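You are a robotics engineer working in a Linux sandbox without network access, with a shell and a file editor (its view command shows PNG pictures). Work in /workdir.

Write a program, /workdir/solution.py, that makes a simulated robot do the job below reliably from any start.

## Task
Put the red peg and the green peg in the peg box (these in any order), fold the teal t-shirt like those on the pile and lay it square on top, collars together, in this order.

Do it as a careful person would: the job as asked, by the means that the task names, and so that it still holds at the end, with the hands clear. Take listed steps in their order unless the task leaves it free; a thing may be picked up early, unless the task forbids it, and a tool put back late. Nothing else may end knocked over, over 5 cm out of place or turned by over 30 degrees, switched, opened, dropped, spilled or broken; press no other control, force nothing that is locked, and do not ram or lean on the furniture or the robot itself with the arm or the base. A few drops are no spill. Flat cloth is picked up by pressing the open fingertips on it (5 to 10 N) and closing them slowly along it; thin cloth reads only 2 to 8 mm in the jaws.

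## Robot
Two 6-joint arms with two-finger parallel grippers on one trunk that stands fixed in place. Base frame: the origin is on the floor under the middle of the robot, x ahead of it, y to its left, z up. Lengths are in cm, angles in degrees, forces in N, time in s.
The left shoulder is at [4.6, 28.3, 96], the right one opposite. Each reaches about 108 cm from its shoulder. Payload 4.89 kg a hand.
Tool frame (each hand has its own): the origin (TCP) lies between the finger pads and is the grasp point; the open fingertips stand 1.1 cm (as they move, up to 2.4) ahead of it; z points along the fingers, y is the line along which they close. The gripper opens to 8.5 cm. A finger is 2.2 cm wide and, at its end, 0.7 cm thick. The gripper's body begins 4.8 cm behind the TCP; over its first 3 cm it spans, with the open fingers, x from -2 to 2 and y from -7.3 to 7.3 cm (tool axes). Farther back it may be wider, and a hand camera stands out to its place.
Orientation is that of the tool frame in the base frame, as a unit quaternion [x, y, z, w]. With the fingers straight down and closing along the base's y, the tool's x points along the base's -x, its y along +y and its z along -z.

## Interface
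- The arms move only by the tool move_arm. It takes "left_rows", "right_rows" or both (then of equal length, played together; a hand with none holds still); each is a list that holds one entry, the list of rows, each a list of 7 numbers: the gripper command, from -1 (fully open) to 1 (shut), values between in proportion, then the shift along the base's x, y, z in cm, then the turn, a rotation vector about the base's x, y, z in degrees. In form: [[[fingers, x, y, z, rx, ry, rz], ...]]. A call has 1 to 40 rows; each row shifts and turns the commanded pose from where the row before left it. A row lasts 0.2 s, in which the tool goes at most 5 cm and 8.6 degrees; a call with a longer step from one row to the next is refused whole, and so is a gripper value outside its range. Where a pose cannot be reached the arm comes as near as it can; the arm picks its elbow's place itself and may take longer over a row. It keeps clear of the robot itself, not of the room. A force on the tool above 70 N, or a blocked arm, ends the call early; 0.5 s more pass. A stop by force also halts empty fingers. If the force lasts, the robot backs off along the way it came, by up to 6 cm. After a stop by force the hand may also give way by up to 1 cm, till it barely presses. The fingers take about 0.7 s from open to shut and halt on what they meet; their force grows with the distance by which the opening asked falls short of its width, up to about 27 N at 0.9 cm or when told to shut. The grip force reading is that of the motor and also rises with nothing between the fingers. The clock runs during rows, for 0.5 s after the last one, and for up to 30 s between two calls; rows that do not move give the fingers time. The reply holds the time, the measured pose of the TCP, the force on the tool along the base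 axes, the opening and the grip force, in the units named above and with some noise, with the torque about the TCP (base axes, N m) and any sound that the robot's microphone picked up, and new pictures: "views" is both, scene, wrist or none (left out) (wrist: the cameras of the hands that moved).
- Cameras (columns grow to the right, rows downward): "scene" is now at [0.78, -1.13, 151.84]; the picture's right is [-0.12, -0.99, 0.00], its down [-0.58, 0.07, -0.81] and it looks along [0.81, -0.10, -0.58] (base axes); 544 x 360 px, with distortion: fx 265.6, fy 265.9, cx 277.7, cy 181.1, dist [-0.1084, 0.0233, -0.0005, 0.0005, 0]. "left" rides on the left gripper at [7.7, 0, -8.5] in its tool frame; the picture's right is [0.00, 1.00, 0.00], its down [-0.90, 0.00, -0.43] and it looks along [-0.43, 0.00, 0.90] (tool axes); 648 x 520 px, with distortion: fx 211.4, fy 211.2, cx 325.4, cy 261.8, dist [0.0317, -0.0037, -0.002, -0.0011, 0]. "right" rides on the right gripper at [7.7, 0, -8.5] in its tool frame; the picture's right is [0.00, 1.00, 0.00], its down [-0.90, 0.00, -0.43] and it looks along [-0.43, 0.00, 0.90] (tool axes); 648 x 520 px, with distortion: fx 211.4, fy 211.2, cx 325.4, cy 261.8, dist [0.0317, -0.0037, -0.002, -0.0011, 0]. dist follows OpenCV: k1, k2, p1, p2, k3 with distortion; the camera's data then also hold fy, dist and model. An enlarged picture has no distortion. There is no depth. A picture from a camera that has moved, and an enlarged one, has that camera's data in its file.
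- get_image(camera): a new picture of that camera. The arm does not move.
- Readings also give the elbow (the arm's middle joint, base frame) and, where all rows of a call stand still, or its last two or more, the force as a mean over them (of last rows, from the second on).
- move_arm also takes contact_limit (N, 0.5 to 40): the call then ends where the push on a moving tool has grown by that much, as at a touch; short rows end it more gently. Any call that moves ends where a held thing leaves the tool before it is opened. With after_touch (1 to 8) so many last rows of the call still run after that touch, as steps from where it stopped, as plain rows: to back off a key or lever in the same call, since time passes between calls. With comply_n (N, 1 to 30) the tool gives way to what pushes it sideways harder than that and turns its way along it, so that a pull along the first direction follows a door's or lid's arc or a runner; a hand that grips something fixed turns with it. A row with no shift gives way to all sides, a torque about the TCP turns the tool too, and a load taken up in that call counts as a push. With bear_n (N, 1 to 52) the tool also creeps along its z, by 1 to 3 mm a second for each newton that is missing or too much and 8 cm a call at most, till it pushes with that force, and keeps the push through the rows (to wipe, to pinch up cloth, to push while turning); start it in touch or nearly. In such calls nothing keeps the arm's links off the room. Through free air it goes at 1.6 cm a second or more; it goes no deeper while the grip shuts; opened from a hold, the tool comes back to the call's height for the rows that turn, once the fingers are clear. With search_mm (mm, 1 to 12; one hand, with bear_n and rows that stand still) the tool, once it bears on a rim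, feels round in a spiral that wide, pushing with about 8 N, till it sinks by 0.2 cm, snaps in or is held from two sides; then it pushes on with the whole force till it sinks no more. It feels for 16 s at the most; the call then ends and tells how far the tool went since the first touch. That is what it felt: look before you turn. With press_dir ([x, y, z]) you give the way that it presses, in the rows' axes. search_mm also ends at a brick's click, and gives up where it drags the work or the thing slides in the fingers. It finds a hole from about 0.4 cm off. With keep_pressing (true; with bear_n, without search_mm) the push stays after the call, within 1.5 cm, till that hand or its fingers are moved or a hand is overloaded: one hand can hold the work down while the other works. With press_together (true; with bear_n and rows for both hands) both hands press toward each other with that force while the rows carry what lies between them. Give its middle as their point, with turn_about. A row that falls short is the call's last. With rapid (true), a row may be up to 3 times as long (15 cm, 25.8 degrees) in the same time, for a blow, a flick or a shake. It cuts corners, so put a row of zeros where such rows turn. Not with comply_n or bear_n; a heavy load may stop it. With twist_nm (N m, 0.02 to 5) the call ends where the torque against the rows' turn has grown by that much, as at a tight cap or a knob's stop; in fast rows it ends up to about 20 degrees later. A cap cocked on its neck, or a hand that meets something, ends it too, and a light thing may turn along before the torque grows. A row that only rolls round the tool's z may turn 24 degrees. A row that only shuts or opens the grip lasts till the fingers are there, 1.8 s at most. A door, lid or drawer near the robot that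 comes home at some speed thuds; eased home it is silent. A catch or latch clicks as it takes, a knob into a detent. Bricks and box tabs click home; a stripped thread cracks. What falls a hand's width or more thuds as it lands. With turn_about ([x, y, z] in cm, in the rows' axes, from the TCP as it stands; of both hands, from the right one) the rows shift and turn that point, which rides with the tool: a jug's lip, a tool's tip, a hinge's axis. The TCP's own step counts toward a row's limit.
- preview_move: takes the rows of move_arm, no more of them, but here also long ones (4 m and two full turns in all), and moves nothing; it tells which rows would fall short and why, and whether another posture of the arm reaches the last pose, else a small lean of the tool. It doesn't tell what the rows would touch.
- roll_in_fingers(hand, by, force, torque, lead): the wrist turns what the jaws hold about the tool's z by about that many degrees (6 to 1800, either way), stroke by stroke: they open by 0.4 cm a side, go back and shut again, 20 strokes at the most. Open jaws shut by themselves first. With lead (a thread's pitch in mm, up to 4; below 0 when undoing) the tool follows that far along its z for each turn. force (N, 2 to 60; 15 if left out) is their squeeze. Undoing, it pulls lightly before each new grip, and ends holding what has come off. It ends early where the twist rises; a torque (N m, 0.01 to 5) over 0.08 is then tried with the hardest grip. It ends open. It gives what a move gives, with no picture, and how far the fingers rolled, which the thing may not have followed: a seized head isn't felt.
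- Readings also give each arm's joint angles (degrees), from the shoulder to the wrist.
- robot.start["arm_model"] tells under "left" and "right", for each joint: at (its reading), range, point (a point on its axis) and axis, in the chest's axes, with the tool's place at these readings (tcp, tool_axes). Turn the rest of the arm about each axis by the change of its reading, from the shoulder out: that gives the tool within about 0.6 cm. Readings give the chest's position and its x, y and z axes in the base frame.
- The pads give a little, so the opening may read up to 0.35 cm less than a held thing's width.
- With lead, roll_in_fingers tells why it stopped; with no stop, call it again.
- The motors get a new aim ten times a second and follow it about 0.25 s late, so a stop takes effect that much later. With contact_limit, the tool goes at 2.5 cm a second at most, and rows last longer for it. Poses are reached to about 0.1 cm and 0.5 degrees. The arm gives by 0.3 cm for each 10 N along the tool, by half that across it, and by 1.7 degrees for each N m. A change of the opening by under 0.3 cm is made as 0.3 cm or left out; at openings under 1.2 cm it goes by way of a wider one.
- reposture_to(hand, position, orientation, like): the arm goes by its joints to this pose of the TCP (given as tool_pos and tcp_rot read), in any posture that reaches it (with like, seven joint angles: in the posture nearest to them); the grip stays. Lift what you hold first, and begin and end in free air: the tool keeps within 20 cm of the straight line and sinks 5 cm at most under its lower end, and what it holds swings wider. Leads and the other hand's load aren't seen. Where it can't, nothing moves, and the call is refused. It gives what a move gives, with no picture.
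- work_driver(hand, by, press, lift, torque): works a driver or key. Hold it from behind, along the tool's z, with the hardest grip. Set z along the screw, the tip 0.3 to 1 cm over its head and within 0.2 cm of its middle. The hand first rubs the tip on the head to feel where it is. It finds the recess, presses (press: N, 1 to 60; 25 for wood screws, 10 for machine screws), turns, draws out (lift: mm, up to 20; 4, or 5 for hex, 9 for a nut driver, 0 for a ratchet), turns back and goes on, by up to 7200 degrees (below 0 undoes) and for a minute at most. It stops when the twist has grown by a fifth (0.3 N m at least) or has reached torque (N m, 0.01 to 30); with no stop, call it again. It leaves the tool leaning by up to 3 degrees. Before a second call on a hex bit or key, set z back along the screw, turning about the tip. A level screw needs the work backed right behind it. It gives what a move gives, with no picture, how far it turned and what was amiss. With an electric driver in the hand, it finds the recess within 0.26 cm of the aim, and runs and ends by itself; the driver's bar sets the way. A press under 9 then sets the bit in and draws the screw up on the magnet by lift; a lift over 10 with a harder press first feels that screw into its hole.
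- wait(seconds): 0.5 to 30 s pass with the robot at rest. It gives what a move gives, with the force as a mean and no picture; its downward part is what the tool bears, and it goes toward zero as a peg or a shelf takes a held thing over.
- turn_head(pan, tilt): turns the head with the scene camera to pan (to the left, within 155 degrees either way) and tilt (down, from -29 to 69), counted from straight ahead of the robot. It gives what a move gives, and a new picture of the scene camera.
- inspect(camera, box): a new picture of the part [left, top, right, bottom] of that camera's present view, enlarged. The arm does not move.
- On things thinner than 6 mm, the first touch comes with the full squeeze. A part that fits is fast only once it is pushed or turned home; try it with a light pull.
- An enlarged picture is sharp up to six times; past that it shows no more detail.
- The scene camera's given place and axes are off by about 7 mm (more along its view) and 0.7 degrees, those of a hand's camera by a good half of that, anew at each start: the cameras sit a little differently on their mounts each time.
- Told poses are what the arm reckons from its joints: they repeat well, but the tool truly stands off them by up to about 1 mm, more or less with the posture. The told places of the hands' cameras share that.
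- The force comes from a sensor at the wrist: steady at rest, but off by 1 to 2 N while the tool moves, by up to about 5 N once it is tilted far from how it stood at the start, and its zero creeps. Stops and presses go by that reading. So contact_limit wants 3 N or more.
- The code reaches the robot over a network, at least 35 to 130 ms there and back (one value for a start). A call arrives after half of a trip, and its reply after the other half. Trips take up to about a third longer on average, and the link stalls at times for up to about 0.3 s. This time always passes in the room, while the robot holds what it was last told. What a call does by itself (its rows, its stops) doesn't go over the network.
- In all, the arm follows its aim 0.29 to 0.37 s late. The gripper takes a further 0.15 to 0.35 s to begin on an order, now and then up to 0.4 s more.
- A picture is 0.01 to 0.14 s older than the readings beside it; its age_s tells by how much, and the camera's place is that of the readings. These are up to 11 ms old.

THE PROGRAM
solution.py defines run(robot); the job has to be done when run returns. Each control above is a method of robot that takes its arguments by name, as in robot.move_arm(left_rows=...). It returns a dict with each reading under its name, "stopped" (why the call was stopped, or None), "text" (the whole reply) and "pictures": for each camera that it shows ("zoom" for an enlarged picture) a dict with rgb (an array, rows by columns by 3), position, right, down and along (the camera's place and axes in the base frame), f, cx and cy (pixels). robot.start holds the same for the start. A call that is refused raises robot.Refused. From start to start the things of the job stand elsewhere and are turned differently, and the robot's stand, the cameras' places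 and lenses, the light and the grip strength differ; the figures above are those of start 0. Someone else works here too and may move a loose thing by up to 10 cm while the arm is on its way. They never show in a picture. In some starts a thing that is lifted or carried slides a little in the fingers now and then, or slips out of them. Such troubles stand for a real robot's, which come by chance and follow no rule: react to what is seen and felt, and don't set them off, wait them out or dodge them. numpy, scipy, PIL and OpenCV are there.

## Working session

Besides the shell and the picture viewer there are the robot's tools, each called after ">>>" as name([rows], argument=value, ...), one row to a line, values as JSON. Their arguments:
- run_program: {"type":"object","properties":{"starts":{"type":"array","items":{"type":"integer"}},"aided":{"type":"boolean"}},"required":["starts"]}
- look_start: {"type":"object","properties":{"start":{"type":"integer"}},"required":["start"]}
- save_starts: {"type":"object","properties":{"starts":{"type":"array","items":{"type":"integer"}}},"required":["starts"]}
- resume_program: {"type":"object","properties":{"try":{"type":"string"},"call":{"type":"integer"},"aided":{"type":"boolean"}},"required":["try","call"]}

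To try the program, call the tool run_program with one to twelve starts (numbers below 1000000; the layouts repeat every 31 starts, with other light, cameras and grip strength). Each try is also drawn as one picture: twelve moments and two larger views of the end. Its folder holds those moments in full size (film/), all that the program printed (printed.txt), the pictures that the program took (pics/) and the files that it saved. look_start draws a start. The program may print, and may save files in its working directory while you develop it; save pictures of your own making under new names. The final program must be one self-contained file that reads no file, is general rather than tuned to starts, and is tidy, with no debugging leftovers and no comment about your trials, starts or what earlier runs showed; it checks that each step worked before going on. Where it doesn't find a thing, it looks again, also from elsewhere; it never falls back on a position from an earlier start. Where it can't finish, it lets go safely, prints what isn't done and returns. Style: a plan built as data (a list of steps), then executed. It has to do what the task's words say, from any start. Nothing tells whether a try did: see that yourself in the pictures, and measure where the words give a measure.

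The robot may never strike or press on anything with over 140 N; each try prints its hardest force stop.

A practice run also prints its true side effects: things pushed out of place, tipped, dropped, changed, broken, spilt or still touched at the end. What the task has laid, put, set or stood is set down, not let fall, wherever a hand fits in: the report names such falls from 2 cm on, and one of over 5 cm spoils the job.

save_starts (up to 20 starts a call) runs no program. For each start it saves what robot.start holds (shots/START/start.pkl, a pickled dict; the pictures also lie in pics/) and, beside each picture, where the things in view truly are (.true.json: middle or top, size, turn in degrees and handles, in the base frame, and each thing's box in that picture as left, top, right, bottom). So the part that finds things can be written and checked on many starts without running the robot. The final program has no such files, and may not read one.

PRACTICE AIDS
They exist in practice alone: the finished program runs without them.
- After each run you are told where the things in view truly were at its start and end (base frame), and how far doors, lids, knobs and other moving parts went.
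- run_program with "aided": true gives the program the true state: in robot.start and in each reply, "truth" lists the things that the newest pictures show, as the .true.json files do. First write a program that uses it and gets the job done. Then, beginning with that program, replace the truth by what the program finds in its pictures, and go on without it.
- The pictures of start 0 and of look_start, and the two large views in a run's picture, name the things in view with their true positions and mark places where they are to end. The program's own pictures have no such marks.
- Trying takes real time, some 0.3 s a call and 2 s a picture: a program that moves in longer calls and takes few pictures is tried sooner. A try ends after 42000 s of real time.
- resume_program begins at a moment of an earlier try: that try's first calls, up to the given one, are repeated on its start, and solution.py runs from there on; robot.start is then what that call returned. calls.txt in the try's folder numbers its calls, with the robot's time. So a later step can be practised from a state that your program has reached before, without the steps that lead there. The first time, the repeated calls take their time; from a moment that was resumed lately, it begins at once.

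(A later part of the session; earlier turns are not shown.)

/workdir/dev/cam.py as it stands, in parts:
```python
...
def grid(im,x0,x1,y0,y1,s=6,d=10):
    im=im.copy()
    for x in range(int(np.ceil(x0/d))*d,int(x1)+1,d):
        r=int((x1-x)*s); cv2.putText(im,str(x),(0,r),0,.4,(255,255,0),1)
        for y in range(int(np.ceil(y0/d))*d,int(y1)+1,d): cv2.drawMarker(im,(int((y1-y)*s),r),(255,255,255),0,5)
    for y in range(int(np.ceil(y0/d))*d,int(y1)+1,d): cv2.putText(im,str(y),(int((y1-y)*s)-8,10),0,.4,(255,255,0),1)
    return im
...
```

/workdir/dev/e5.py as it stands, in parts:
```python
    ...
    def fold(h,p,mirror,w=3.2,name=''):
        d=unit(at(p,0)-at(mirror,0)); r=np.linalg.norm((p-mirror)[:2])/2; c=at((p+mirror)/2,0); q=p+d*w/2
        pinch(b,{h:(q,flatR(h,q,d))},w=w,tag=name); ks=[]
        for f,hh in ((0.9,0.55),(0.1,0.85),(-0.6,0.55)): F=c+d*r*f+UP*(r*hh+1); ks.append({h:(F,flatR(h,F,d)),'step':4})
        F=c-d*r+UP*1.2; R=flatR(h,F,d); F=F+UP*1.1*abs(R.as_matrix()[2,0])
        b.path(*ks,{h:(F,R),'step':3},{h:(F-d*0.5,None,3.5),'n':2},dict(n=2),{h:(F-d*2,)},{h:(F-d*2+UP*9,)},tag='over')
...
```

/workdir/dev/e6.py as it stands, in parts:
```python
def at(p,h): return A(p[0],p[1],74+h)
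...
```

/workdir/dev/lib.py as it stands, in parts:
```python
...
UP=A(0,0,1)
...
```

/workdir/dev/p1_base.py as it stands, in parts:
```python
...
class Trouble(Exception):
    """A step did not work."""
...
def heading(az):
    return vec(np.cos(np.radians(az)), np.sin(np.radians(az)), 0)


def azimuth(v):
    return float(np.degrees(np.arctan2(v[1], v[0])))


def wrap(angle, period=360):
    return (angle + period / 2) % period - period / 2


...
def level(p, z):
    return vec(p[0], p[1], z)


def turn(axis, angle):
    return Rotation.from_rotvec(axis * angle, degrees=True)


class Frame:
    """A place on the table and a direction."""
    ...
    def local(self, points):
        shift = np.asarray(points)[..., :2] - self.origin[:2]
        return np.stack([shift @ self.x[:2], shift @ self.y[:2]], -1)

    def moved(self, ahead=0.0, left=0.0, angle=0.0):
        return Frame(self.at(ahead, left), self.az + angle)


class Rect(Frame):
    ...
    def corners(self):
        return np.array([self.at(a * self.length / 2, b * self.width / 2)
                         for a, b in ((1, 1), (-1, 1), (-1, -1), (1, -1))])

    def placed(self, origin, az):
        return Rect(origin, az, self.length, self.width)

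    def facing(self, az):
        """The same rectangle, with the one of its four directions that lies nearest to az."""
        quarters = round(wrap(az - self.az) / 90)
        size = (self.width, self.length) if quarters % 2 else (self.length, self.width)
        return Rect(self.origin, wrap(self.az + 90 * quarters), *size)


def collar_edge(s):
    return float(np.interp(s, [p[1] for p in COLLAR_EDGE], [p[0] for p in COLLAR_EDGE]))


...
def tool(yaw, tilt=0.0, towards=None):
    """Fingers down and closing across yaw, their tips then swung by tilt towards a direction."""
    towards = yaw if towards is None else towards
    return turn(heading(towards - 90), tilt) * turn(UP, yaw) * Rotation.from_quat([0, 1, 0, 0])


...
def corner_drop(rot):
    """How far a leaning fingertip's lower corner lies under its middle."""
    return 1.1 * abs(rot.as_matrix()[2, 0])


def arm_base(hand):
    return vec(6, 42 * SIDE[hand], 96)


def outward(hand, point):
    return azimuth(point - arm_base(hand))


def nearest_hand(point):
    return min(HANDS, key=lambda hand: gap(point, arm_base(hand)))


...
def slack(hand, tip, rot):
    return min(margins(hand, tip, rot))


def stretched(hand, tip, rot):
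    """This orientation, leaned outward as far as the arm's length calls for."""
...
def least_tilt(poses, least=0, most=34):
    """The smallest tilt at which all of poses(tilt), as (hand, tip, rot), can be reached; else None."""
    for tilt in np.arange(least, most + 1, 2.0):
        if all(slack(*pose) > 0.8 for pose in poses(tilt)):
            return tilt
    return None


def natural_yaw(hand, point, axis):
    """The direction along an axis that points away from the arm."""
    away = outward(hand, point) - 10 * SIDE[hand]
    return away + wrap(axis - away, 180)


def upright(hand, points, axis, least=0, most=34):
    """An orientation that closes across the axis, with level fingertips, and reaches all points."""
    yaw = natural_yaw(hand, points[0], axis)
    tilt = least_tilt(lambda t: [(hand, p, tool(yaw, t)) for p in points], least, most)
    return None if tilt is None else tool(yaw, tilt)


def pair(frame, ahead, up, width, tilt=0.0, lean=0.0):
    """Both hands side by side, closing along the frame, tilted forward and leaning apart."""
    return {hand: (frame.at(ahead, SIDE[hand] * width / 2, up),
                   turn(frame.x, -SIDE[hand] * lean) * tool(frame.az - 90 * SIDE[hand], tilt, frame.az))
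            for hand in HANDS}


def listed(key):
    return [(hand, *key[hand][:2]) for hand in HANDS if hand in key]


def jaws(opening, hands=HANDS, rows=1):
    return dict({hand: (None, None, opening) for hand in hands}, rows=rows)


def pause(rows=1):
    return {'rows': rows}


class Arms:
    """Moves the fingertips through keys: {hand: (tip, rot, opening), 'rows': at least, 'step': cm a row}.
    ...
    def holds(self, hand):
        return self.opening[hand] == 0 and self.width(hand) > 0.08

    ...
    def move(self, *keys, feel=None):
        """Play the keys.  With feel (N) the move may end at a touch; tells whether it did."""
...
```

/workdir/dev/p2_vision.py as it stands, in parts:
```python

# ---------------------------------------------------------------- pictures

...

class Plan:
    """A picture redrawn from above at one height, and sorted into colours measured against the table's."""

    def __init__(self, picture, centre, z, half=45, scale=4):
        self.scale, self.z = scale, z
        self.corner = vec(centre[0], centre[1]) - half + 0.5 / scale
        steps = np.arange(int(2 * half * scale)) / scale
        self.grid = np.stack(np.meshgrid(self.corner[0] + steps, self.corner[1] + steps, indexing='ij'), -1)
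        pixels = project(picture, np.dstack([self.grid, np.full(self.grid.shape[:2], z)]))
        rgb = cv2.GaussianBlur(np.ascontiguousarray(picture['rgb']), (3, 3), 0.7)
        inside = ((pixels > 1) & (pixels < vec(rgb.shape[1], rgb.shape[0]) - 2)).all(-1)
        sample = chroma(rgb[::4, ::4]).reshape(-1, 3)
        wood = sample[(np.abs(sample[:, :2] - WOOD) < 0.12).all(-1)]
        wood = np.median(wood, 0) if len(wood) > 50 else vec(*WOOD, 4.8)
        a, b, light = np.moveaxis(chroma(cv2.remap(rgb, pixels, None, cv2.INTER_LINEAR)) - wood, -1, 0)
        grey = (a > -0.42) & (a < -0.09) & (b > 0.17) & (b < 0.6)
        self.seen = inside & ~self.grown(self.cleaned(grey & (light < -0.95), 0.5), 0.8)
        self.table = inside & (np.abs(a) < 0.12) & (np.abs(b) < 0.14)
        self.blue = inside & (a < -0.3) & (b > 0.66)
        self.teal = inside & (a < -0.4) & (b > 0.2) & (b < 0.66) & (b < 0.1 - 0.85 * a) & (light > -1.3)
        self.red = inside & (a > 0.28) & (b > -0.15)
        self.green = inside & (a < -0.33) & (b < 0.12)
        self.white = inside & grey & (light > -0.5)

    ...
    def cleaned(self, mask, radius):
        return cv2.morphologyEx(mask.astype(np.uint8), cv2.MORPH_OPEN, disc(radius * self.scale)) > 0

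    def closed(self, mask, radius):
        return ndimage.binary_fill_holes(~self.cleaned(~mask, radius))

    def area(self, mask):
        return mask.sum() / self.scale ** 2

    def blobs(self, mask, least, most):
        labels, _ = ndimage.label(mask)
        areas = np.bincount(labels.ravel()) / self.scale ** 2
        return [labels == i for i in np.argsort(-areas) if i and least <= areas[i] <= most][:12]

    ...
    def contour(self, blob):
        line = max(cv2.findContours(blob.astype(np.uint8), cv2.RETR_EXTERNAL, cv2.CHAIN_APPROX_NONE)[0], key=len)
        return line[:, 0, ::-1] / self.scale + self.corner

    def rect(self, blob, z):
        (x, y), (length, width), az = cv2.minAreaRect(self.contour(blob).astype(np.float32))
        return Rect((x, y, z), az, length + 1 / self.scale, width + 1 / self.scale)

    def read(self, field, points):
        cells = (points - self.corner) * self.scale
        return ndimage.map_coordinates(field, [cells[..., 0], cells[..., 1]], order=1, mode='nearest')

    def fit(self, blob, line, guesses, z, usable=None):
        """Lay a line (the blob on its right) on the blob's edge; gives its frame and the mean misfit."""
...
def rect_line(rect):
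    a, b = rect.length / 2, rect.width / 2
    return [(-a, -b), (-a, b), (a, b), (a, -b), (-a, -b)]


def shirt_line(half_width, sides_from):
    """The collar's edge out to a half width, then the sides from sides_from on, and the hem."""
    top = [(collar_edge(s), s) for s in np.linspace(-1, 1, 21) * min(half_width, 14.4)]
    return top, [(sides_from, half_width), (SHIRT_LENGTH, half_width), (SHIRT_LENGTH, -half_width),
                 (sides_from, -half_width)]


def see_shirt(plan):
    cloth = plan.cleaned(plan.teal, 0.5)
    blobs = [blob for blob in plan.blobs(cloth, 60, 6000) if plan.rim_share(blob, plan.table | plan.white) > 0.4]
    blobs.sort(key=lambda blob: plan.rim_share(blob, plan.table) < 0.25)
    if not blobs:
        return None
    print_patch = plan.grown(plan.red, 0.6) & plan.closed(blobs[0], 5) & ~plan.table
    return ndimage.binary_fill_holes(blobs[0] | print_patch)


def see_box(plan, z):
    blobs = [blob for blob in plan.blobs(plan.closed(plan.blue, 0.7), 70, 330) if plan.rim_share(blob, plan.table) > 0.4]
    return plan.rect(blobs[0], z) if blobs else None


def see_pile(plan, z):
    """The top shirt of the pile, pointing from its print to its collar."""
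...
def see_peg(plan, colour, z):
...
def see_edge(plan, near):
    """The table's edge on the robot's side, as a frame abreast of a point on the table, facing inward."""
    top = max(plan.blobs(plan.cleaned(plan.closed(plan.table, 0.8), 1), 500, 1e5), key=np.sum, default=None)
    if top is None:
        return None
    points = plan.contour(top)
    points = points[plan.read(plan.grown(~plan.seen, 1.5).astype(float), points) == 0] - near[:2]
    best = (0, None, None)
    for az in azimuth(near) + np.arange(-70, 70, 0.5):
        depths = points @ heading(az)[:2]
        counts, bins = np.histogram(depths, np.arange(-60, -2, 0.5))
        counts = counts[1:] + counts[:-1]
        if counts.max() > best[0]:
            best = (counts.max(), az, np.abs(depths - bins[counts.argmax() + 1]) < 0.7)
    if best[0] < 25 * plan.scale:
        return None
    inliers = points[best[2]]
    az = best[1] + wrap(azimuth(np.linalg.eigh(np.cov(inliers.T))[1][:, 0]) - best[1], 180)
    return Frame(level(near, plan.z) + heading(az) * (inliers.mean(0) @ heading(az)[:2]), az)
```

```bash
cd /workdir/dev; python3 - <<'E'
s=open('p2_vision.py').read()
s=s.replace("""        inside = ((pixels > 1) & (pixels < vec(rgb.shape[1], rgb.shape[0]) - 2)).all(-1)
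""","""        inside = ((pixels > 1) & (pixels < vec(rgb.shape[1], rgb.shape[0]) - 2)).all(-1)
        inside[[0, -1]] = inside[:, [0, -1]] = False
""")
s=s.replace("class Plan:","class Top:").replace("plan.","top.").replace("(plan,","(top,").replace("(plan)","(top)")
s=s.replace("    top = max(top.blobs","    table = max(top.blobs").replace("    if top is None:\n        return None\n    points = top.contour(top)","    if table is None:\n        return None\n    points = top.contour(table)")
a=s.index("def shirt_line"); b=s.index("def see_shirt")
s=s[:a]+'''def shirt_line(half_width):
    """The outline of the flat shirt without its sleeves, or with its sides folded in to a half width."""
    collar = [(collar_edge(s), s) for s in np.linspace(-1, 1, 21) * min(half_width, 14.4)]
    return collar + [(20, half_width), (SHIRT_LENGTH, half_width), (SHIRT_LENGTH, -half_width),
                     (20, -half_width), collar[0]]


'''+s[b:]
open('p2_vision.py','w').write(s)
E
cat > p3_job.py <<'E'


# ---------------------------------------------------------------- the job

class Job:
    """The steps of the job, and what they know of the table."""

    def __init__(self, robot):
        self.robot, self.arms = robot, Arms(robot)
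        self.z = USUAL_TABLE_HEIGHT
        self.table = None           # on the near edge, facing inward
        self.table_span = None      # how far the table runs to the right and to the left of that frame
        self.lane = None            # on the near edge, in the middle of the work area
        self.places = {}            # where each thing was last seen
        self.box_home = self.pile_home = None
        self.pile_height = PILE_HEIGHT
        self.rider = None           # outline of the laid shirt in the pile's frame
        self.fold_width = self.fold_length = None
        self.lead = 'left'          # the hand that takes the first corner
        self.shirt = None           # at the collar, facing the hem
        self.packet = None          # the folded shirt, facing its collar

    # ------------------------------------------------------------ moving about

    def above(self, point, height):
        return level(point, self.z + height)

    def travel(self, goals, clear=12.0):
        """Go to {hand: (tip, rot, opening)} through free air, by way of a height that clears the things."""
        arms, rise, halfway, over = self.arms, {}, {}, {}
        for hand, (tip, rot, *_) in goals.items():
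            start = arms.tip(hand)
            if start[2] < self.z + clear:
                rise[hand] = (self.above(start, clear),)
            over[hand] = (level(tip, max(tip[2], self.z + clear)), *goals[hand][1:])
            if (rot * arms.rot(hand).inv()).magnitude() > np.radians(110):
                middle = (level(start, max(start[2], self.z + clear)) + over[hand][0]) / 2
                halfway[hand] = (middle, tool(outward(hand, middle)))
        down = {hand: goal for hand, goal in goals.items() if goal[0][2] < self.z + clear}
        arms.move(*[dict(key, step=step) for key, step in ((rise, 4.9), (halfway, 10), (over, 10), (down, 4.9)) if key],
                  pause())

    def parked(self, hand):
        return vec(45, 52 * SIDE[hand], self.z + 31), tool(-20 * SIDE[hand]), OPEN

    def alone(self, hand, pose):
        """Goals for one hand, with the other out of its way unless it is holding something."""
        other = OTHER[hand]
        busy = self.arms.holds(other) or gap(self.arms.tip(other), self.parked(other)[0]) < 2
        return {hand: pose} if busy else {hand: pose, other: self.parked(other)}

    def park(self):
        self.travel({hand: self.parked(hand) for hand in HANDS})

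    def touch(self, hand, depth):
        """Go down till the fingertips touch; gives their height."""
        arms = self.arms
        if not arms.move({hand: (arms.tip(hand) - depth * UP,), 'step': 0.5}, feel=4):
            raise Trouble('felt nothing under the fingers')
        return arms.tip(hand)[2] - corner_drop(arms.rot(hand))

    # ------------------------------------------------------------ looking

    def picture(self, camera):
        return self.robot.get_image(camera=camera)['pictures'][camera]

    def view(self, point, height=26.0, back=0.0, tilt=0.0, hand=None, az=None):
        """A picture from a hand that stands over a point, or that far back from it."""
        hand = hand or nearest_hand(point)
        az = outward(hand, point) if az is None else az
        tip = self.above(point - back * heading(az), height)
        for _ in range(20):
            if slack(hand, tip, tool(az, tilt)) > 0.8:
                break
            tip = tip - heading(outward(hand, tip))
        self.travel(self.alone(hand, (tip, tool(az, tilt), OPEN)))
        return self.picture(hand)

    def detect(self, thing, picture, centre, half, scale=4):
        if thing == 'box':
            return see_box(Top(picture, centre, self.z + BOX_HEIGHT, half, scale), self.z)
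        if thing == 'pile':
            return see_pile(Top(picture, centre, self.z + self.pile_height - 1, half, scale), self.z)
        top = Top(picture, centre, self.z + PEG_THICKNESS / 2, half, scale)
        if thing == 'shirt':
            blob = see_shirt(top)
            return None if blob is None else Frame((*top.grid[blob].mean(0), self.z), 0)
        return see_peg(top, thing, self.z)

    def glance(self, pan):
        """Look over the table with the head and note what shows."""
        picture = self.robot.turn_head(pan=pan, tilt=40)['pictures']['scene']
        centre = self.places.get('shirt', 90 * heading(pan))
        for thing in ('shirt', 'box', 'pile', 'red', 'green'):
            found = self.detect(thing, picture, centre, 65, 3)
            if found:
                self.places[thing] = found.origin
        return picture

    def find(self, thing):
        """See a thing from close above; if it isn't where it was, search with the head and the hands."""
        shirt = self.places['shirt']
        searches = [None, 0, shirt, shirt + 25 * self.table.y, shirt - 25 * self.table.y, 30, -30]
        for search in searches:
            if isinstance(search, int):
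                self.park()
                self.glance(search)
            elif search is not None:
                found = self.detect(thing, self.view(search, 36, 10), search, 55, 3)
                if not found:
                    continue
                self.places[thing] = found.origin
            for _ in range(2):
                place = self.places.get(thing)
                if place is None:
                    break
                height, back = (30, -2) if thing == 'pile' else (22, -3)
                found = self.detect(thing, self.view(place, height, back), place, 30)
                if not found:
                    break
                self.places[thing] = found.origin
                if gap(found.origin, place) < 5:
                    return found
        raise Trouble(f'cannot find the {thing}' + (' peg' if thing in ('red', 'green') else ''))

    def look_at_lane(self, ahead, height=38.0, left=0.0):
        """The shirt from above: the top view and the shirt's patch in it."""
        spot = self.lane.at(ahead, left)
        for hand in sorted(HANDS, key=lambda hand: gap(spot, arm_base(hand))):
            top = Top(self.view(spot, height, 0, 12, hand, self.lane.az), self.lane.at(22, left), self.z + 0.5)
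            blob = see_shirt(top)
            if blob is not None:
                self.places['shirt'] = vec(*top.grid[blob].mean(0), self.z)
                return top, blob
        raise Trouble('cannot see the shirt')

    def survey(self):
        self.park()
        for pan in (0, -30, 30):
            scene = self.glance(pan)
            if len(self.places) == 5:
                break
        if 'shirt' not in self.places:
            raise Trouble('cannot find the shirt')
        heap = self.places['shirt']
        for back in (12, 22, 4):
            picture = self.view(heap, 34, back)
            self.table = see_edge(Top(picture, heap, self.z, 55, 3), heap)
            if self.table:
                break
        else:
            raise Trouble("cannot find the table's edge")
        self.feel_table(Top(picture, heap, self.z, 55, 3))
        self.table = see_edge(Top(picture, heap, self.z, 55, 3), heap) or self.table
        self.table.origin[2] = self.z
        top = Top(scene, heap, self.z, 90, 2)
        bare = self.table.local(top.grid[max(top.blobs(top.cleaned(top.table, 2), 500, 1e5), key=np.sum)])
        self.table_span = np.percentile(bare[np.abs(bare[:, 0] - 22) < 14, 1], [0.3, 99.7])
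        self.lane = self.table

    def feel_table(self, top):
        free = ndimage.distance_transform_edt(top.table) / top.scale
        spot = top.grid.reshape(-1, 2)[np.argmax(np.minimum(free, 7) - 0.05 * np.linalg.norm(top.grid, axis=-1))]
        spot = self.above(spot, 8)
        hand = nearest_hand(spot)
        self.travel(self.alone(hand, (spot, tool(outward(hand, spot)), 3.2)))
        self.z = self.touch(hand, 18)

    # ------------------------------------------------------------ pegs

    def stow_peg(self, colour):
        for _ in range(7):
            box, peg = self.find('box'), self.find(colour)
            if (np.abs(box.local(peg.origin)) < vec(box.length, box.width) / 2 - 1.5).all():
                return
            hand, tilt, relay = self.plan_carry(peg, box)
            try:
                if self.take_peg(hand, colour, peg, tilt):
                    self.carry_peg(hand, colour, box, tilt, relay)
            except Trouble:
                self.let_go()
        raise Trouble(f'the {colour} peg does not get into the box')

    def plan_carry(self, peg, box):
        """The hand and its tilt, and a spot to hand the peg on if no hand reaches both it and the box."""
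        def tilt_for(hand, goal, axis):
            return least_tilt(lambda t: [(hand, self.above(p, h), tool(natural_yaw(hand, p, az), t))
                                         for p, az in ((peg.origin, peg.az), (goal, axis)) for h in (0.5, 9)], most=28)

        def towards_box(hand):
            return box.facing(outward(hand, box.origin)).az

        ways = [(tilt_for(hand, box.origin + 2 * heading(outward(hand, box.origin)), towards_box(hand)), hand, None)
                for hand in HANDS]
        if all(way[0] is None for way in ways):
            relay = self.table.moved(5.5, self.table.local(self.places['shirt'])[1], 90)
            ways = [(tilt_for(hand, relay.origin, relay.az), hand, relay) for hand in HANDS]
        ways = [way for way in ways if way[0] is not None]
        if not ways:
            raise Trouble('a peg is out of reach')
        tilt, hand, relay = min(ways, key=lambda way: (way[0], gap(peg.origin, arm_base(way[1]))))
        return hand, tilt, relay

    def take_peg(self, hand, colour, peg, tilt):
        arms = self.arms
        rot = tool(natural_yaw(hand, peg.origin, peg.az), tilt)
        self.travel(self.alone(hand, (self.above(peg.origin, 0.5) - 6 * rot.apply(UP), rot, 4.6)))
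        now = self.detect(colour, self.picture(hand), peg.origin, 16, 6)
        if not now or gap(now.origin, peg.origin) > 2 or abs(wrap(now.az - peg.az, 180)) > 20:
            return False
        rot = turn(UP, wrap(now.az - peg.az, 180)) * rot
        grip = self.above(now.origin, 0.35 + corner_drop(rot))
        arms.move({hand: (grip - 3.5 * rot.apply(UP), rot)})
        if arms.move({hand: (grip,), 'step': 0.5}, feel=8) and arms.tip(hand)[2] > grip[2] + 0.6:
            return False
        arms.move(jaws(0, [hand], 2), pause())
        if not 0.5 < arms.width(hand) < 2.6:
            arms.move(jaws(4.6, [hand]))
            return False
        return True

    def carry_peg(self, hand, colour, box, tilt, relay):
        arms = self.arms
        goal = relay or box.facing(outward(hand, box.origin))
        rot = tool(natural_yaw(hand, goal.origin, goal.az), tilt)
        heap = self.table.local(self.places['shirt'])[1]
        keys = [{hand: (self.above(arms.tip(hand), 5),)}]
        if not relay and (self.table.local(arms.tip(hand))[1] - heap) * (self.table.local(goal.origin)[1] - heap) < 0:
            keys.append({hand: (self.table.at(7, heap, 5.5),)})
        hover = self.above(goal.origin, 5 if relay else 9)
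        arms.move(*keys, {hand: (hover + (0 if relay else 1) * heading(azimuth(hover)), rot)}, pause())
        spot, floor = goal.origin, 0.0
        if not relay:
            picture = self.picture(hand)
            now = self.detect('box', picture, box.origin, 24)
            if now and gap(now.origin, box.origin) > 3:
                self.places['box'] = now.origin
                return self.carry_peg(hand, colour, now, tilt, None)
            spot, floor = goal.at(0, 2.0 if colour == 'red' else -2.0), 0.4
        self.places[colour] = spot
        low = self.above(spot, floor + 0.4 + corner_drop(rot))
        arms.move({hand: (low + 5 * UP,)})
        if arms.move({hand: (low,), 'step': 0.5}, feel=5) and arms.tip(hand)[2] > low[2] + 2.2:
            arms.move({hand: (low + 8 * UP,)})
            raise Trouble('the peg struck something')
        arms.move(jaws(2.9, [hand]), pause(), {hand: (low + 8 * UP,)})

    # ------------------------------------------------------------ making room

    def lane_slack(self, lane):
        """What the arms have to spare at the farthest poses of the folding, if it is done in this lane."""
        poses = listed(pair(lane, 32, 46, 2 * SHOULDER_HOLD, 55)) + listed(pair(lane, 27, 1, 15, 0, 34))
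        poses += listed(pair(lane.moved(0, -24), 19, 8, 15, 0, 34))
        flaps = [max(min(slack(hand, lane.at(34, side * s, 1), tool(lane.az, 34)) for s in (5.8, 16)) for hand in HANDS)
                 for side in (1, -1)]
        return min(*flaps, *(slack(*pose) for pose in poses))

    def make_room(self):
        table = self.table
        box, pile = self.find('box'), self.find('pile')
        self.fold_width = self.fold_width or pile.width + 0.6
        self.fold_length = self.fold_length or pile.length + 1.0
        box_side, pile_side = table.local(box.corners())[:, 1].min(), table.local(pile.corners())[:, 1].max()
        box_room = self.table_span[1] - table.local(box.origin)[1] - 9
        pile_room = table.local(pile.origin)[1] - self.table_span[0] - 14

        def shifts(left):
            return max(left + 24.5 - box_side, 0), max(pile_side - left + 26, 0)

        def merit(left):
            box_shift, pile_shift = shifts(left)
            excess = max(box_shift - box_room, 0) + max(pile_shift - pile_room, 0)
            return min(self.lane_slack(table.moved(0, left)), 2.5) - excess - 0.02 * box_shift - 0.06 * pile_shift

        left = max(np.arange(-40.0, 40.0), key=lambda v: merit(v) - 0.005 * abs(2 * v - box_side - pile_side))
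        self.lane = table.moved(0, left)
        box_shift, pile_shift = shifts(left)
        if pile_shift > 1.5:
            self.slide_pile(Frame(pile.origin - min(pile_shift + 1, pile_room) * table.y, pile.az))
        if box_shift > 1.5:
            self.box_home = self.box_home or box
            self.move_box(Frame(box.origin + min(box_shift + 1, box_room) * table.y, box.az))

    def move_box(self, goal):
        """Take the box by a wall and set it down at the goal."""
        arms = self.arms
        for _ in range(4):
            box = self.find('box').facing(goal.az)
            if gap(box.origin, goal.origin) < 1.5 and abs(wrap(box.az - goal.az)) < 8:
                return
            hand, ways = nearest_hand((box.origin + goal.origin) / 2), []
            for a, b in ((1, 0), (0, 1), (-1, 0), (0, -1)):
                wall = (a * (box.length / 2 - 0.4), b * (box.width / 2 - 0.4), 2.2)
                rot = upright(hand, [box.at(*wall), goal.at(*wall)], box.az + 90 * abs(a), most=26)
                if rot is not None:
                    ways.append((gap(box.at(*wall), arm_base(hand)) - 100 * rot.apply(-UP)[2], wall, rot))
            if not ways:
                raise Trouble('the box is out of reach')
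            _, wall, rot = min(ways, key=lambda way: way[0])
            self.travel(self.alone(hand, (box.at(*wall) + 3.5 * UP, rot, 3.4)))
            if arms.move({hand: (box.at(*wall),), 'step': 0.5}, feel=6):
                continue
            arms.move(jaws(0, [hand], 2), pause())
            try:
                if arms.holds(hand):
                    self.places['box'] = goal.origin
                    arms.move({hand: (goal.at(*wall) + 0.1 * UP, turn(UP, wrap(goal.az - box.az)) * rot), 'step': 2}, pause())
            except Trouble:
                self.places['box'] = level(arms.tip(hand), self.z)
            arms.move(jaws(3, [hand]), pause())
        raise Trouble('the box does not go where it should')

    def restore_box(self):
        if self.box_home:
            self.move_box(self.box_home)
            self.box_home = None

    # ------------------------------------------------------------ the pile

    def track_pile(self, expected):
        """The pile's frame, from the outline of the uppermost shirt over the table."""
        z = self.z + self.pile_height + (-1 if self.rider is None else 1)
        self.places['pile'] = expected.origin
        for height, back in ((32, -2), (38, 8)):
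            top = Top(self.view(expected.origin, height, back), expected.origin, z, 32)
            shrink = (top.z - self.z) / (top.eye[2] - self.z)
            below = top.grid + (top.grid - top.eye[:2]) * shrink / (1 - shrink)
            usable = self.table.local(below)[..., 0] > 1
            if self.rider is None:
                cloth = top.cleaned(top.closed(top.cleaned(top.white & usable, 0.4) | top.red, 0.6), 2)
                blob, line = max(top.blobs(cloth, 150, 900), key=np.sum, default=None), rect_line(self.pile_home)
            else:
                blob, line, usable = see_shirt(top), self.rider, None
            if blob is not None:
                guesses = [Frame(origin, expected.az + angle) for angle in (-20, -10, 0, 10, 20)
                           for origin in (expected.origin, top.grid[blob].mean(0))]
                found, misfit = top.fit(blob, line, guesses, self.z, usable)
                if misfit < 0.8:
                    self.places['pile'] = found.origin
                    return self.pile_home.placed(found.origin, found.az)
        raise Trouble('cannot make out the pile')

    def slide_pile(self, goal):
        """Press on the bare pile and draw it along."""
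        arms = self.arms
        if self.pile_home is None:
            self.pile_home = self.pile = self.find('pile')
        for _ in range(4):
            pile = self.pile = self.track_pile(self.pile)
            if gap(pile.origin, goal.origin) < 1.8 and abs(wrap(pile.az - goal.az)) < 6:
                return
            hand = nearest_hand((pile.origin + goal.origin) / 2)
            rot = upright(hand, [pile.at(0, 0, 9), goal.at(0, 0, 6)], pile.az)
            if rot is None:
                raise Trouble('the pile is out of reach')
            self.travel(self.alone(hand, (pile.at(0, 0, self.pile_height + 2.5), rot, 8.0)))
            self.pile_height = self.touch(hand, 6) - self.z
            press = arms.tip(hand) - 0.65 * UP
            self.pile = pile.placed(goal.origin, goal.az)
            arms.move({hand: (press,)}, pause(),
                      {hand: (level(goal.origin, press[2]), turn(UP, wrap(goal.az - pile.az)) * rot), 'step': 1.6}, pause())
        raise Trouble('the pile does not slide')

    def fetch_pile(self):
        """Bring the pile beside the folded shirt, as far in on the table as both hands can still lay it."""
        side = self.lane.local(self.packet.corners())[:, 1].min() - self.fold_width / 2 - 3.5
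        for ahead in np.arange(14.0, 5.0, -1):
            goal = self.lane.moved(ahead, side)
            if least_tilt(lambda lean: listed(pair(goal, 12, self.pile_height + 2, 15, 0, lean)), 14, 26):
                break
        self.slide_pile(goal)

    def restore_pile(self):
        """Push the pile back by its sides, with the fingers spread so that it keeps its direction."""
        home = self.pile_home
        for attempt in range(8):
            if home is None:
                return
            pile = self.pile = self.track_pile(self.pile)
            error, twist = gap(pile.origin, home.origin), wrap(home.az - pile.az)
            if error < 0.8 + 0.25 * attempt and abs(twist) < 3 + attempt:
                return
            self.push_pile(pile, home)
        raise Trouble('the pile is not back in its place')

    def push_pile(self, pile, home):
        twist = wrap(home.az - pile.az)
        halfway = pile.placed(pile.origin, pile.az + twist / 2)
        ways = []
        for quarter in range(4):
            face = halfway.facing(halfway.az + 90 * quarter)
            ahead, left = face.local(home.origin)
            left = np.clip(left, -0.55 * max(ahead, 0), 0.55 * max(ahead, 0))
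            start = Frame(pile.origin, face.az - twist / 2)
            end = Frame(face.at(max(ahead, 0), left), face.az + twist / 2)
            contact = (-face.length / 2 - 1.6, -face.length / 2 * left / max(ahead, 0.1), 1.0)
            run_up = start.at(*contact) - 4 * start.x
            for hand in HANDS:
                yaw = natural_yaw(hand, run_up, start.az)
                rots = [tool(yaw + angle, 18, start.az + angle) for angle in (0, twist)]
                spare = min(slack(hand, run_up, rots[0]), slack(hand, end.at(*contact), rots[1]))
                if spare > 0:
                    merit = gap(end.origin, home.origin) - 0.01 * min(spare, 15)
                    ways.append((merit, hand, run_up, start.at(*contact), end.at(*contact), rots, end))
        if not ways:
            raise Trouble('the pile is out of reach')
        _, hand, run_up, first, last, rots, end = min(ways, key=lambda way: way[0])
        self.travel(self.alone(hand, (run_up + 3 * UP, rots[0], OPEN)), clear=15)
        self.pile = pile.placed(end.origin, home.az)
        self.arms.move({hand: (run_up,)}, {hand: (first,), 'step': 1.5}, {hand: (last, rots[1]), 'step': 1.5}, pause(),
                       {hand: (last - 4 * end.x,)})

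    # ------------------------------------------------------------ handling cloth

    def pinch(self, spots, opening=3.2, height=0.05, clear=10.0):
        """Press the open fingertips on the cloth at {hand: (point, rot)} and close them along it."""
        arms = self.arms
        low = {hand: (self.above(point, height + corner_drop(rot)), rot, opening) for hand, (point, rot) in spots.items()}
        goals = {hand: (tip + 2.2 * UP, rot, opening) for hand, (tip, rot, _) in low.items()}
        self.travel(self.alone(*next(iter(goals.items()))) if len(goals) == 1 else goals, clear)
        arms.move(dict(low, rows=2), pause(), jaws(0, spots, 4), pause())
        self.check_hold(spots)

    def check_hold(self, hands=HANDS):
        if not all(self.arms.holds(hand) for hand in hands):
            raise Trouble('a hand has no cloth')

    def let_go(self):
        """Set down on the table whatever the hands hold, and open them."""
        arms = self.arms
        holding = [hand for hand in HANDS if arms.holds(hand)]
        try:
            if holding and self.lane:
                middle = self.lane.local(np.mean([arms.tip(hand) for hand in holding], 0))
                spots = {hand: self.lane.local(arms.tip(hand)) - middle for hand in holding}
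                height = max(arms.tip(hand)[2] for hand in holding) - self.z
                ahead, left = max(middle[0], 24 if height > 12 else 6), np.clip(middle[1], -12, 12)
                for up in (max(height, 8), 3):
                    arms.move({hand: (self.lane.at(ahead + a, left + 0.7 * b, up), tool(self.lane.az - 60 * SIDE[hand]))
                               for hand, (a, b) in spots.items()}, feel=None if up > 3 else 8)
        except Trouble:
            pass
        arms.move(jaws(4.5, rows=2), pause())

    def take_corner(self, hand, top, blob, direction):
        """Pinch the corner of the shirt that lies farthest in a direction."""
        points = top.grid[blob]
        points = points[self.table.local(points)[:, 0] > 1]
        points = points[np.linalg.norm(points - arm_base(hand)[:2], axis=1) < 103]
        if not len(points):
            raise Trouble('the shirt is out of reach')
        reach = points @ direction[:2]
        corner = points[reach > reach.max() - 0.5].mean(0)
        out = azimuth(corner - points[np.linalg.norm(points - corner, axis=1) < 6].mean(0))
        spot = self.above(corner, 0) - 1.1 * heading(out)
        rot = upright(hand, [spot], out + 90)
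        self.pinch({hand: (spot, stretched(hand, spot, tool(natural_yaw(hand, spot, out + 90))) if rot is None else rot)},
                   3.5, clear=11)

    def lay_diagonal(self):
        """Hang the shirt by a corner, take the corner that hangs lowest, and lay it stretched between them."""
        arms, lane, first = self.arms, self.lane, self.lead
        second, side = OTHER[first], SIDE[first]
        self.find('shirt')
        left = lane.local(self.places['shirt'])[1]
        self.take_corner(first, *self.look_at_lane(12, 30, left + 4 * side), side * lane.y)
        rot = tool(lane.az - 60 * side)
        arms.move({first: (self.above(arms.tip(first), 18),)}, {first: (lane.at(15, -6 * side, 62), rot), 'step': 6}, pause(2),
                  {first: (lane.at(15, -8 * side, 56),)}, {first: (lane.at(15, 22 * side, 35), rot), 'step': 3.5}, pause())
        self.check_hold([first])
        top = Top(self.view(lane.at(13, -9 * side), 22, 0, 0, second, lane.az), lane.at(15, -5 * side), self.z + 0.5, 30)
        blob = max(top.blobs(top.cleaned(top.teal, 0.4), 30, 1e4), key=np.sum, default=None)
        if blob is None:
            raise Trouble('cannot see the trailing corner')
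        self.take_corner(second, top, blob, -side * lane.y)
        span = DIAGONAL_HOLD
        arms.move({second: (lane.at(14, -12 * side, 20),), first: (lane.at(14, 22 * side, 42),)},
                  pair(lane, 10, 42, span - 8), pair(lane, 2, 37, span), pause())
        self.check_hold()
        end = {first: (lane.at(33, 23 * side, 1.5),), second: (lane.at(37, (23 - span) * side, 9),)}
        drop = {second: (lane.at(36, -18 * side, 2),)}
        arms.move(pair(lane, -6, 30, span), pair(lane, -4, 16, span), pair(lane, 6, 9, span),
                  pair(lane.moved(0, -2 * side), 24, 9, span), end, drop)
        self.check_hold()
        arms.move(jaws(4.5, rows=2), pause())

    def find_collar(self):
        top, blob = self.look_at_lane(8)
        guesses = [Frame(point - 6 * heading(az + 90)[:2], az) for point in top.contour(blob)[::4] for az in range(0, 360, 6)]
        collar, misfit = top.fit(blob, COLLAR_EDGE, guesses, self.z)
        if misfit > 0.42 or abs(wrap(collar.az - self.lane.az)) > 80:
            raise Trouble('the shoulders do not lie free')
        return collar

    def shake_out(self):
        """Take the shirt by its shoulders, swing it out over the table and draw it back flat."""
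        arms, lane, collar = self.arms, self.lane, self.find_collar()
        width = 2 * SHOULDER_HOLD
        spots = pair(collar, collar_edge(SHOULDER_HOLD) + 0.8, 0, width)
        for hand, (point, rot) in spots.items():
            leaned = upright(hand, [point], collar.az + 90)
            spots[hand] = (point, rot if slack(hand, point, rot) > 0.8 or leaned is None else leaned)
        self.pinch(spots)
        width += 0.5
        for far in np.arange(40.0, 20.0, -1):
            tilt = least_tilt(lambda t: [pose for ahead, up in SHAKE for pose in listed(pair(lane, far + ahead, up, width, t))],
                              25, 45 if far > 35 else 61)
            if tilt:
                break
        swing = [dict(pair(lane, far + ahead, up, width, tilt or 55), step=14.9) for ahead, up in SHAKE]
        arms.move({hand: (self.above(arms.tip(hand), 10),) for hand in HANDS}, pair(lane, 14, 34, width),
                  pair(lane, 14, 47, width, 25), dict(swing[0], step=3), pause(4))
        self.check_hold()
        arms.move(*swing[1:])
        arms.move(dict(pair(lane, 12, 4, width, 20), step=4), dict(pair(lane, 6.5, 1, width, 20), step=2.5))
        self.check_hold()
        arms.move(jaws(4, rows=2), pause(), pair(lane, 3.5, 1.5, width, 20))

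    def fit_shirt(self, half_width):
        top, blob = self.look_at_lane(9, 40)
        guesses = [self.lane.moved(ahead, left, angle) for ahead in (0, 2, 4) for left in (-3, 0, 3) for angle in (-6, 0, 6)]
        self.shirt, misfit = top.fit(blob, shirt_line(half_width), guesses, self.z)
        return top, blob, misfit

    def spread(self):
        self.lay_diagonal()
        for _ in range(3):
            self.shake_out()
            top, blob, _ = self.fit_shirt(BODY_HALF_WIDTH)
            if top.area(blob & top.red) > 15:
                self.lead = OTHER[self.lead]
                raise Trouble('the shirt lies face up')
            t, s = np.moveaxis(self.shirt.local(top.grid), -1, 0)
            body = (t > 6) & (t < SHIRT_LENGTH - 1) & (np.abs(s) < BODY_HALF_WIDTH - 1) & top.seen
            if top.area(body & ~blob) < 30 and abs(wrap(self.shirt.az - self.lane.az)) < 12:
                self.outline = self.shirt.local(top.grid[blob])
                return
        raise Trouble('the shirt does not lie flat')

    # ------------------------------------------------------------ folding

    def fold_in(self, side, t, edge):
        """Pinch the shirt's edge at t and turn it over the line of the side fold."""
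        shirt, line = self.shirt, self.fold_width / 2 - 0.3
        radius = edge - 2.4 - line
        out = side * shirt.y
        ways = []
        for along in np.arange(t, t - 8, -1.0):
            spots = [shirt.at(along, side * (edge - 0.8)), shirt.at(along, side * (line - radius - 1), 1)]
            ways = [(hand, upright(hand, spots, shirt.az), spots[0]) for hand in HANDS]
            ways = sorted((way for way in ways if way[1] is not None), key=lambda way: gap(way[2], arm_base(way[0])))
            if ways:
                break
        if not ways:
            raise Trouble("the shirt's side is out of reach")
        hand, rot, spot = ways[0]
        self.pinch({hand: (spot, rot)})
        hinge = shirt.at(along, side * line)
        arc = [{hand: (hinge + radius * (a * out + b * UP) + UP,), 'step': 4} for a, b in ((0.9, 0.55), (0.1, 0.85), (-0.6, 0.55))]
        end = hinge - radius * out + (1.2 + corner_drop(rot)) * UP
        self.arms.move(*arc, {hand: (end,), 'step': 3}, {hand: (end - 0.5 * out, None, 3.5), 'rows': 2}, pause(2),
                       {hand: (end - 2 * out,)})

    def edge_at(self, side, t):
        across = side * self.outline[np.abs(self.outline[:, 0] - t) < 1.1, 1]
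        return np.percentile(across, 99) if len(across) else 0.0

    def fold_sides(self):
        for t in (HEM_PINCH, SLEEVE_PINCH):
            for side in (1, -1):
                self.fold_in(side, t, self.edge_at(side, t))
        half = self.fold_width / 2
        for attempt in range(4):
            top, blob, misfit = self.fit_shirt(half)
            self.outline = self.shirt.local(top.grid[blob])
            edge, side, t = max((self.edge_at(side, t), side, t) for side in (1, -1) for t in np.arange(5.0, 42.0))
            if edge < half + 2.6 and misfit < 0.85:
                return
            if attempt == 3 or edge < half + 2.6:
                raise Trouble('the sides are not folded straight')
            self.fold_in(side, t, edge + 0.5)

    def fold_half(self):
        """Draw the strip nearer by its collar end, and turn that end over onto the hem."""
        arms, strip = self.arms, self.shirt
        depth, opening, width = COLLAR_PINCH
        lean = 14
        self.pinch(pair(strip, depth - opening / 2, 0, width, 0, lean), opening, 0.1)
        line = Frame(strip.origin - strip.local(self.lane.at(0, 0))[0] * -strip.x, strip.az)
        line = Frame(line.origin - self.lane.local(line.origin)[0] * strip.x, strip.az)
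        free = self.fold_length - depth + 0.5
        hem = 3 + SHIRT_LENGTH - self.fold_length - 0.8
        arms.move(dict(pair(line, 6, 8, width, 0, lean), step=3), dict(pair(line, -1, 15, width, 0, lean), step=3),
                  dict(pair(line, -5, 18, width, 0, lean), step=2), pause())
        self.check_hold()
        top = Top(self.picture('left'), line.at(hem), self.z + 0.6, 22)
        points = line.local(top.grid[top.cleaned(top.teal, 0.5)])
        points = points[np.abs(points[:, 1]) < 5]
        if len(points):
            hem = np.clip(np.percentile(points[:, 0], 99), hem - 5, hem + 5)
        crease = hem - (SHIRT_LENGTH - self.fold_length - 0.8)
        arc = [dict(pair(line, crease + a * free, b * free + 1.5, width, 0, lean), step=step)
               for a, b, step in ((0.05, 0.85, 4.9), (0.6, 0.62, 4.9), (0.9, 0.22, 4.9), (1.0, 0.05, 2))]
        arms.move(*arc, pause())
        self.check_hold()
        arms.move(jaws(4, rows=2), pause(2), dict(pair(line, crease + free + 3.5, 2.2, width, 0, lean), step=1.5))
        self.measure_packet()

    def measure_packet(self):
        top, blob = self.look_at_lane(8, 28)
        self.packet = top.rect(blob, self.z).facing(self.lane.az)
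        if (abs(self.packet.width - self.fold_width) > 4.5 or abs(self.packet.length - self.fold_length) > 4
                or top.area(blob) < 0.78 * self.packet.width * self.packet.length):
            raise Trouble('the fold is not square')

    def stack(self):
        """Take the folded shirt by its collar end, through all layers, and lay it on the pile."""
        arms = self.arms
        self.measure_packet()
        packet, pile = self.packet, self.pile
        depth, opening, width = PACKET_PINCH
        hold = packet.length / 2 - depth

        def hands(frame, ahead, up, lean, step=4.9):
            key = pair(frame, ahead, up, width, 0, lean)
            key['right'] = (key['right'][0], turn(frame.x, lean) * tool(frame.az - 90))
            return dict(key, step=step)

        lean = least_tilt(lambda a: listed(hands(packet, hold + opening / 2, 0.5, a)), 14) or 34
        self.pinch({hand: (tip, rot) for hand, tip, rot in listed(hands(packet, hold + opening / 2, 0, lean))}, opening, 0.15)
        hang, top = packet.length - depth, self.pile_height
        arms.move(hands(packet, hold - 1, 7, lean, 3), hands(packet, hold - 9, hang, lean, 4),
                  hands(packet, hold - 12, hang + top + 4, lean))
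        self.check_hold()
        near = hold - hang
        lean = least_tilt(lambda a: listed(hands(pile, hold + 1, top + 2, a)), 14) or 34
        arms.move(hands(pile, near - 2, top + hang + 4, lean, 4), pause(2), hands(pile, near - 1, top + hang, lean, 2),
                  hands(pile, near + 0.3 * hang, top + 0.75 * hang, lean, 3), hands(pile, near + 0.7 * hang, top + 0.35 * hang, lean, 3),
                  hands(pile, hold, top + 2.2, lean, 2), pause())
        self.check_hold()
        arms.move(jaws(4, rows=2), pause(2), hands(pile, hold + 3.5, top + 2.6, lean, 1.5))
        self.check_stack()

    def check_stack(self):
        pile = self.pile
        top = Top(self.view(pile.origin, 32, -2), pile.origin, self.z + self.pile_height + 1, 32)
        blob = see_shirt(top)
        if blob is None:
            raise Trouble('the shirt is not on the pile')
        line = pile.local(top.contour(blob)[::6])
        clockwise = np.sum(line[:-1, 0] * line[1:, 1] - line[:-1, 1] * line[1:, 0]) < 0
        self.rider = list(line if clockwise else line[::-1])
        edges = np.abs(np.percentile(pile.local(top.grid[blob]), [0.5, 99.5], axis=0))
        if np.abs(edges - vec(self.fold_length, self.fold_width) / 2).max() > 2.3:
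            raise Trouble('the shirt is not square on the pile')


HEM_PINCH, SLEEVE_PINCH = 36.0, 13.0
COLLAR_PINCH = (5.4, 4.4, 18.0)
PACKET_PINCH = (4.4, 5.2, 15.0)

Step = namedtuple('Step', 'name action arguments tries again_from tidying', defaults=((), 2, None, False))

PLAN = [
    Step('look over the table', Job.survey),
    Step('put the red peg in the box', Job.stow_peg, ('red',)),
    Step('put the green peg in the box', Job.stow_peg, ('green',)),
    Step('make room for folding', Job.make_room),
    Step('spread the shirt face down', Job.spread, tries=5),
    Step('fold its sides in', Job.fold_sides, tries=3, again_from=Job.spread),
    Step('fold it in half', Job.fold_half, tries=3, again_from=Job.spread),
    Step('bring the pile within reach', Job.fetch_pile),
    Step('lay the shirt on the pile', Job.stack, tries=1),
    Step('push the pile back', Job.restore_pile, tidying=True),
    Step('put the box back', Job.restore_box, tidying=True),
    Step('take the hands clear', Job.park, tidying=True),
]


def run(robot):
    job, failures, undone, index = Job(robot), Counter(), [], 0
    while index < len(PLAN):
        step = PLAN[index]
        index += 1
        if undone and not step.tidying:
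            undone.append(step.name)
            continue
        try:
            step.action(job, *step.arguments)
        except (Trouble, robot.Refused) as trouble:
            print(f'{step.name}: {trouble}')
            failures[step.name] += 1
            try:
                job.let_go()
            except (Trouble, robot.Refused):
                pass
            if failures[step.name] >= step.tries:
                undone.append(step.name)
            else:
                index = [other.action for other in PLAN].index(step.again_from) if step.again_from else index - 1
    print('Not done: ' + '; '.join(undone) if undone else 'Done.')
E
python3 - <<'E'
s=open('p2_vision.py').read()
s=s.replace("        self.scale, self.z = scale, z\n","        self.scale, self.z, self.eye = scale, z, np.asarray(picture['position'])\n")
open('p2_vision.py','w').write(s)
s=open('p3_job.py').read()
s=s.replace("""        line = Frame(strip.origin - strip.local(self.lane.at(0, 0))[0] * -strip.x, strip.az)
        line = Frame(line.origin - self.lane.local(line.origin)[0] * strip.x, strip.az)
""","""        line = strip.moved(-self.lane.local(strip.origin)[0])
""").replace("self.box_home = self.pile_home = None","self.box_home = self.pile_home = self.pile = None").replace("        self.packet = None ","        self.outline = None         # the shirt's points in that frame\n        self.packet = None ")
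open('p3_job.py','w').write(s)
E
```

```text
(no output)
```

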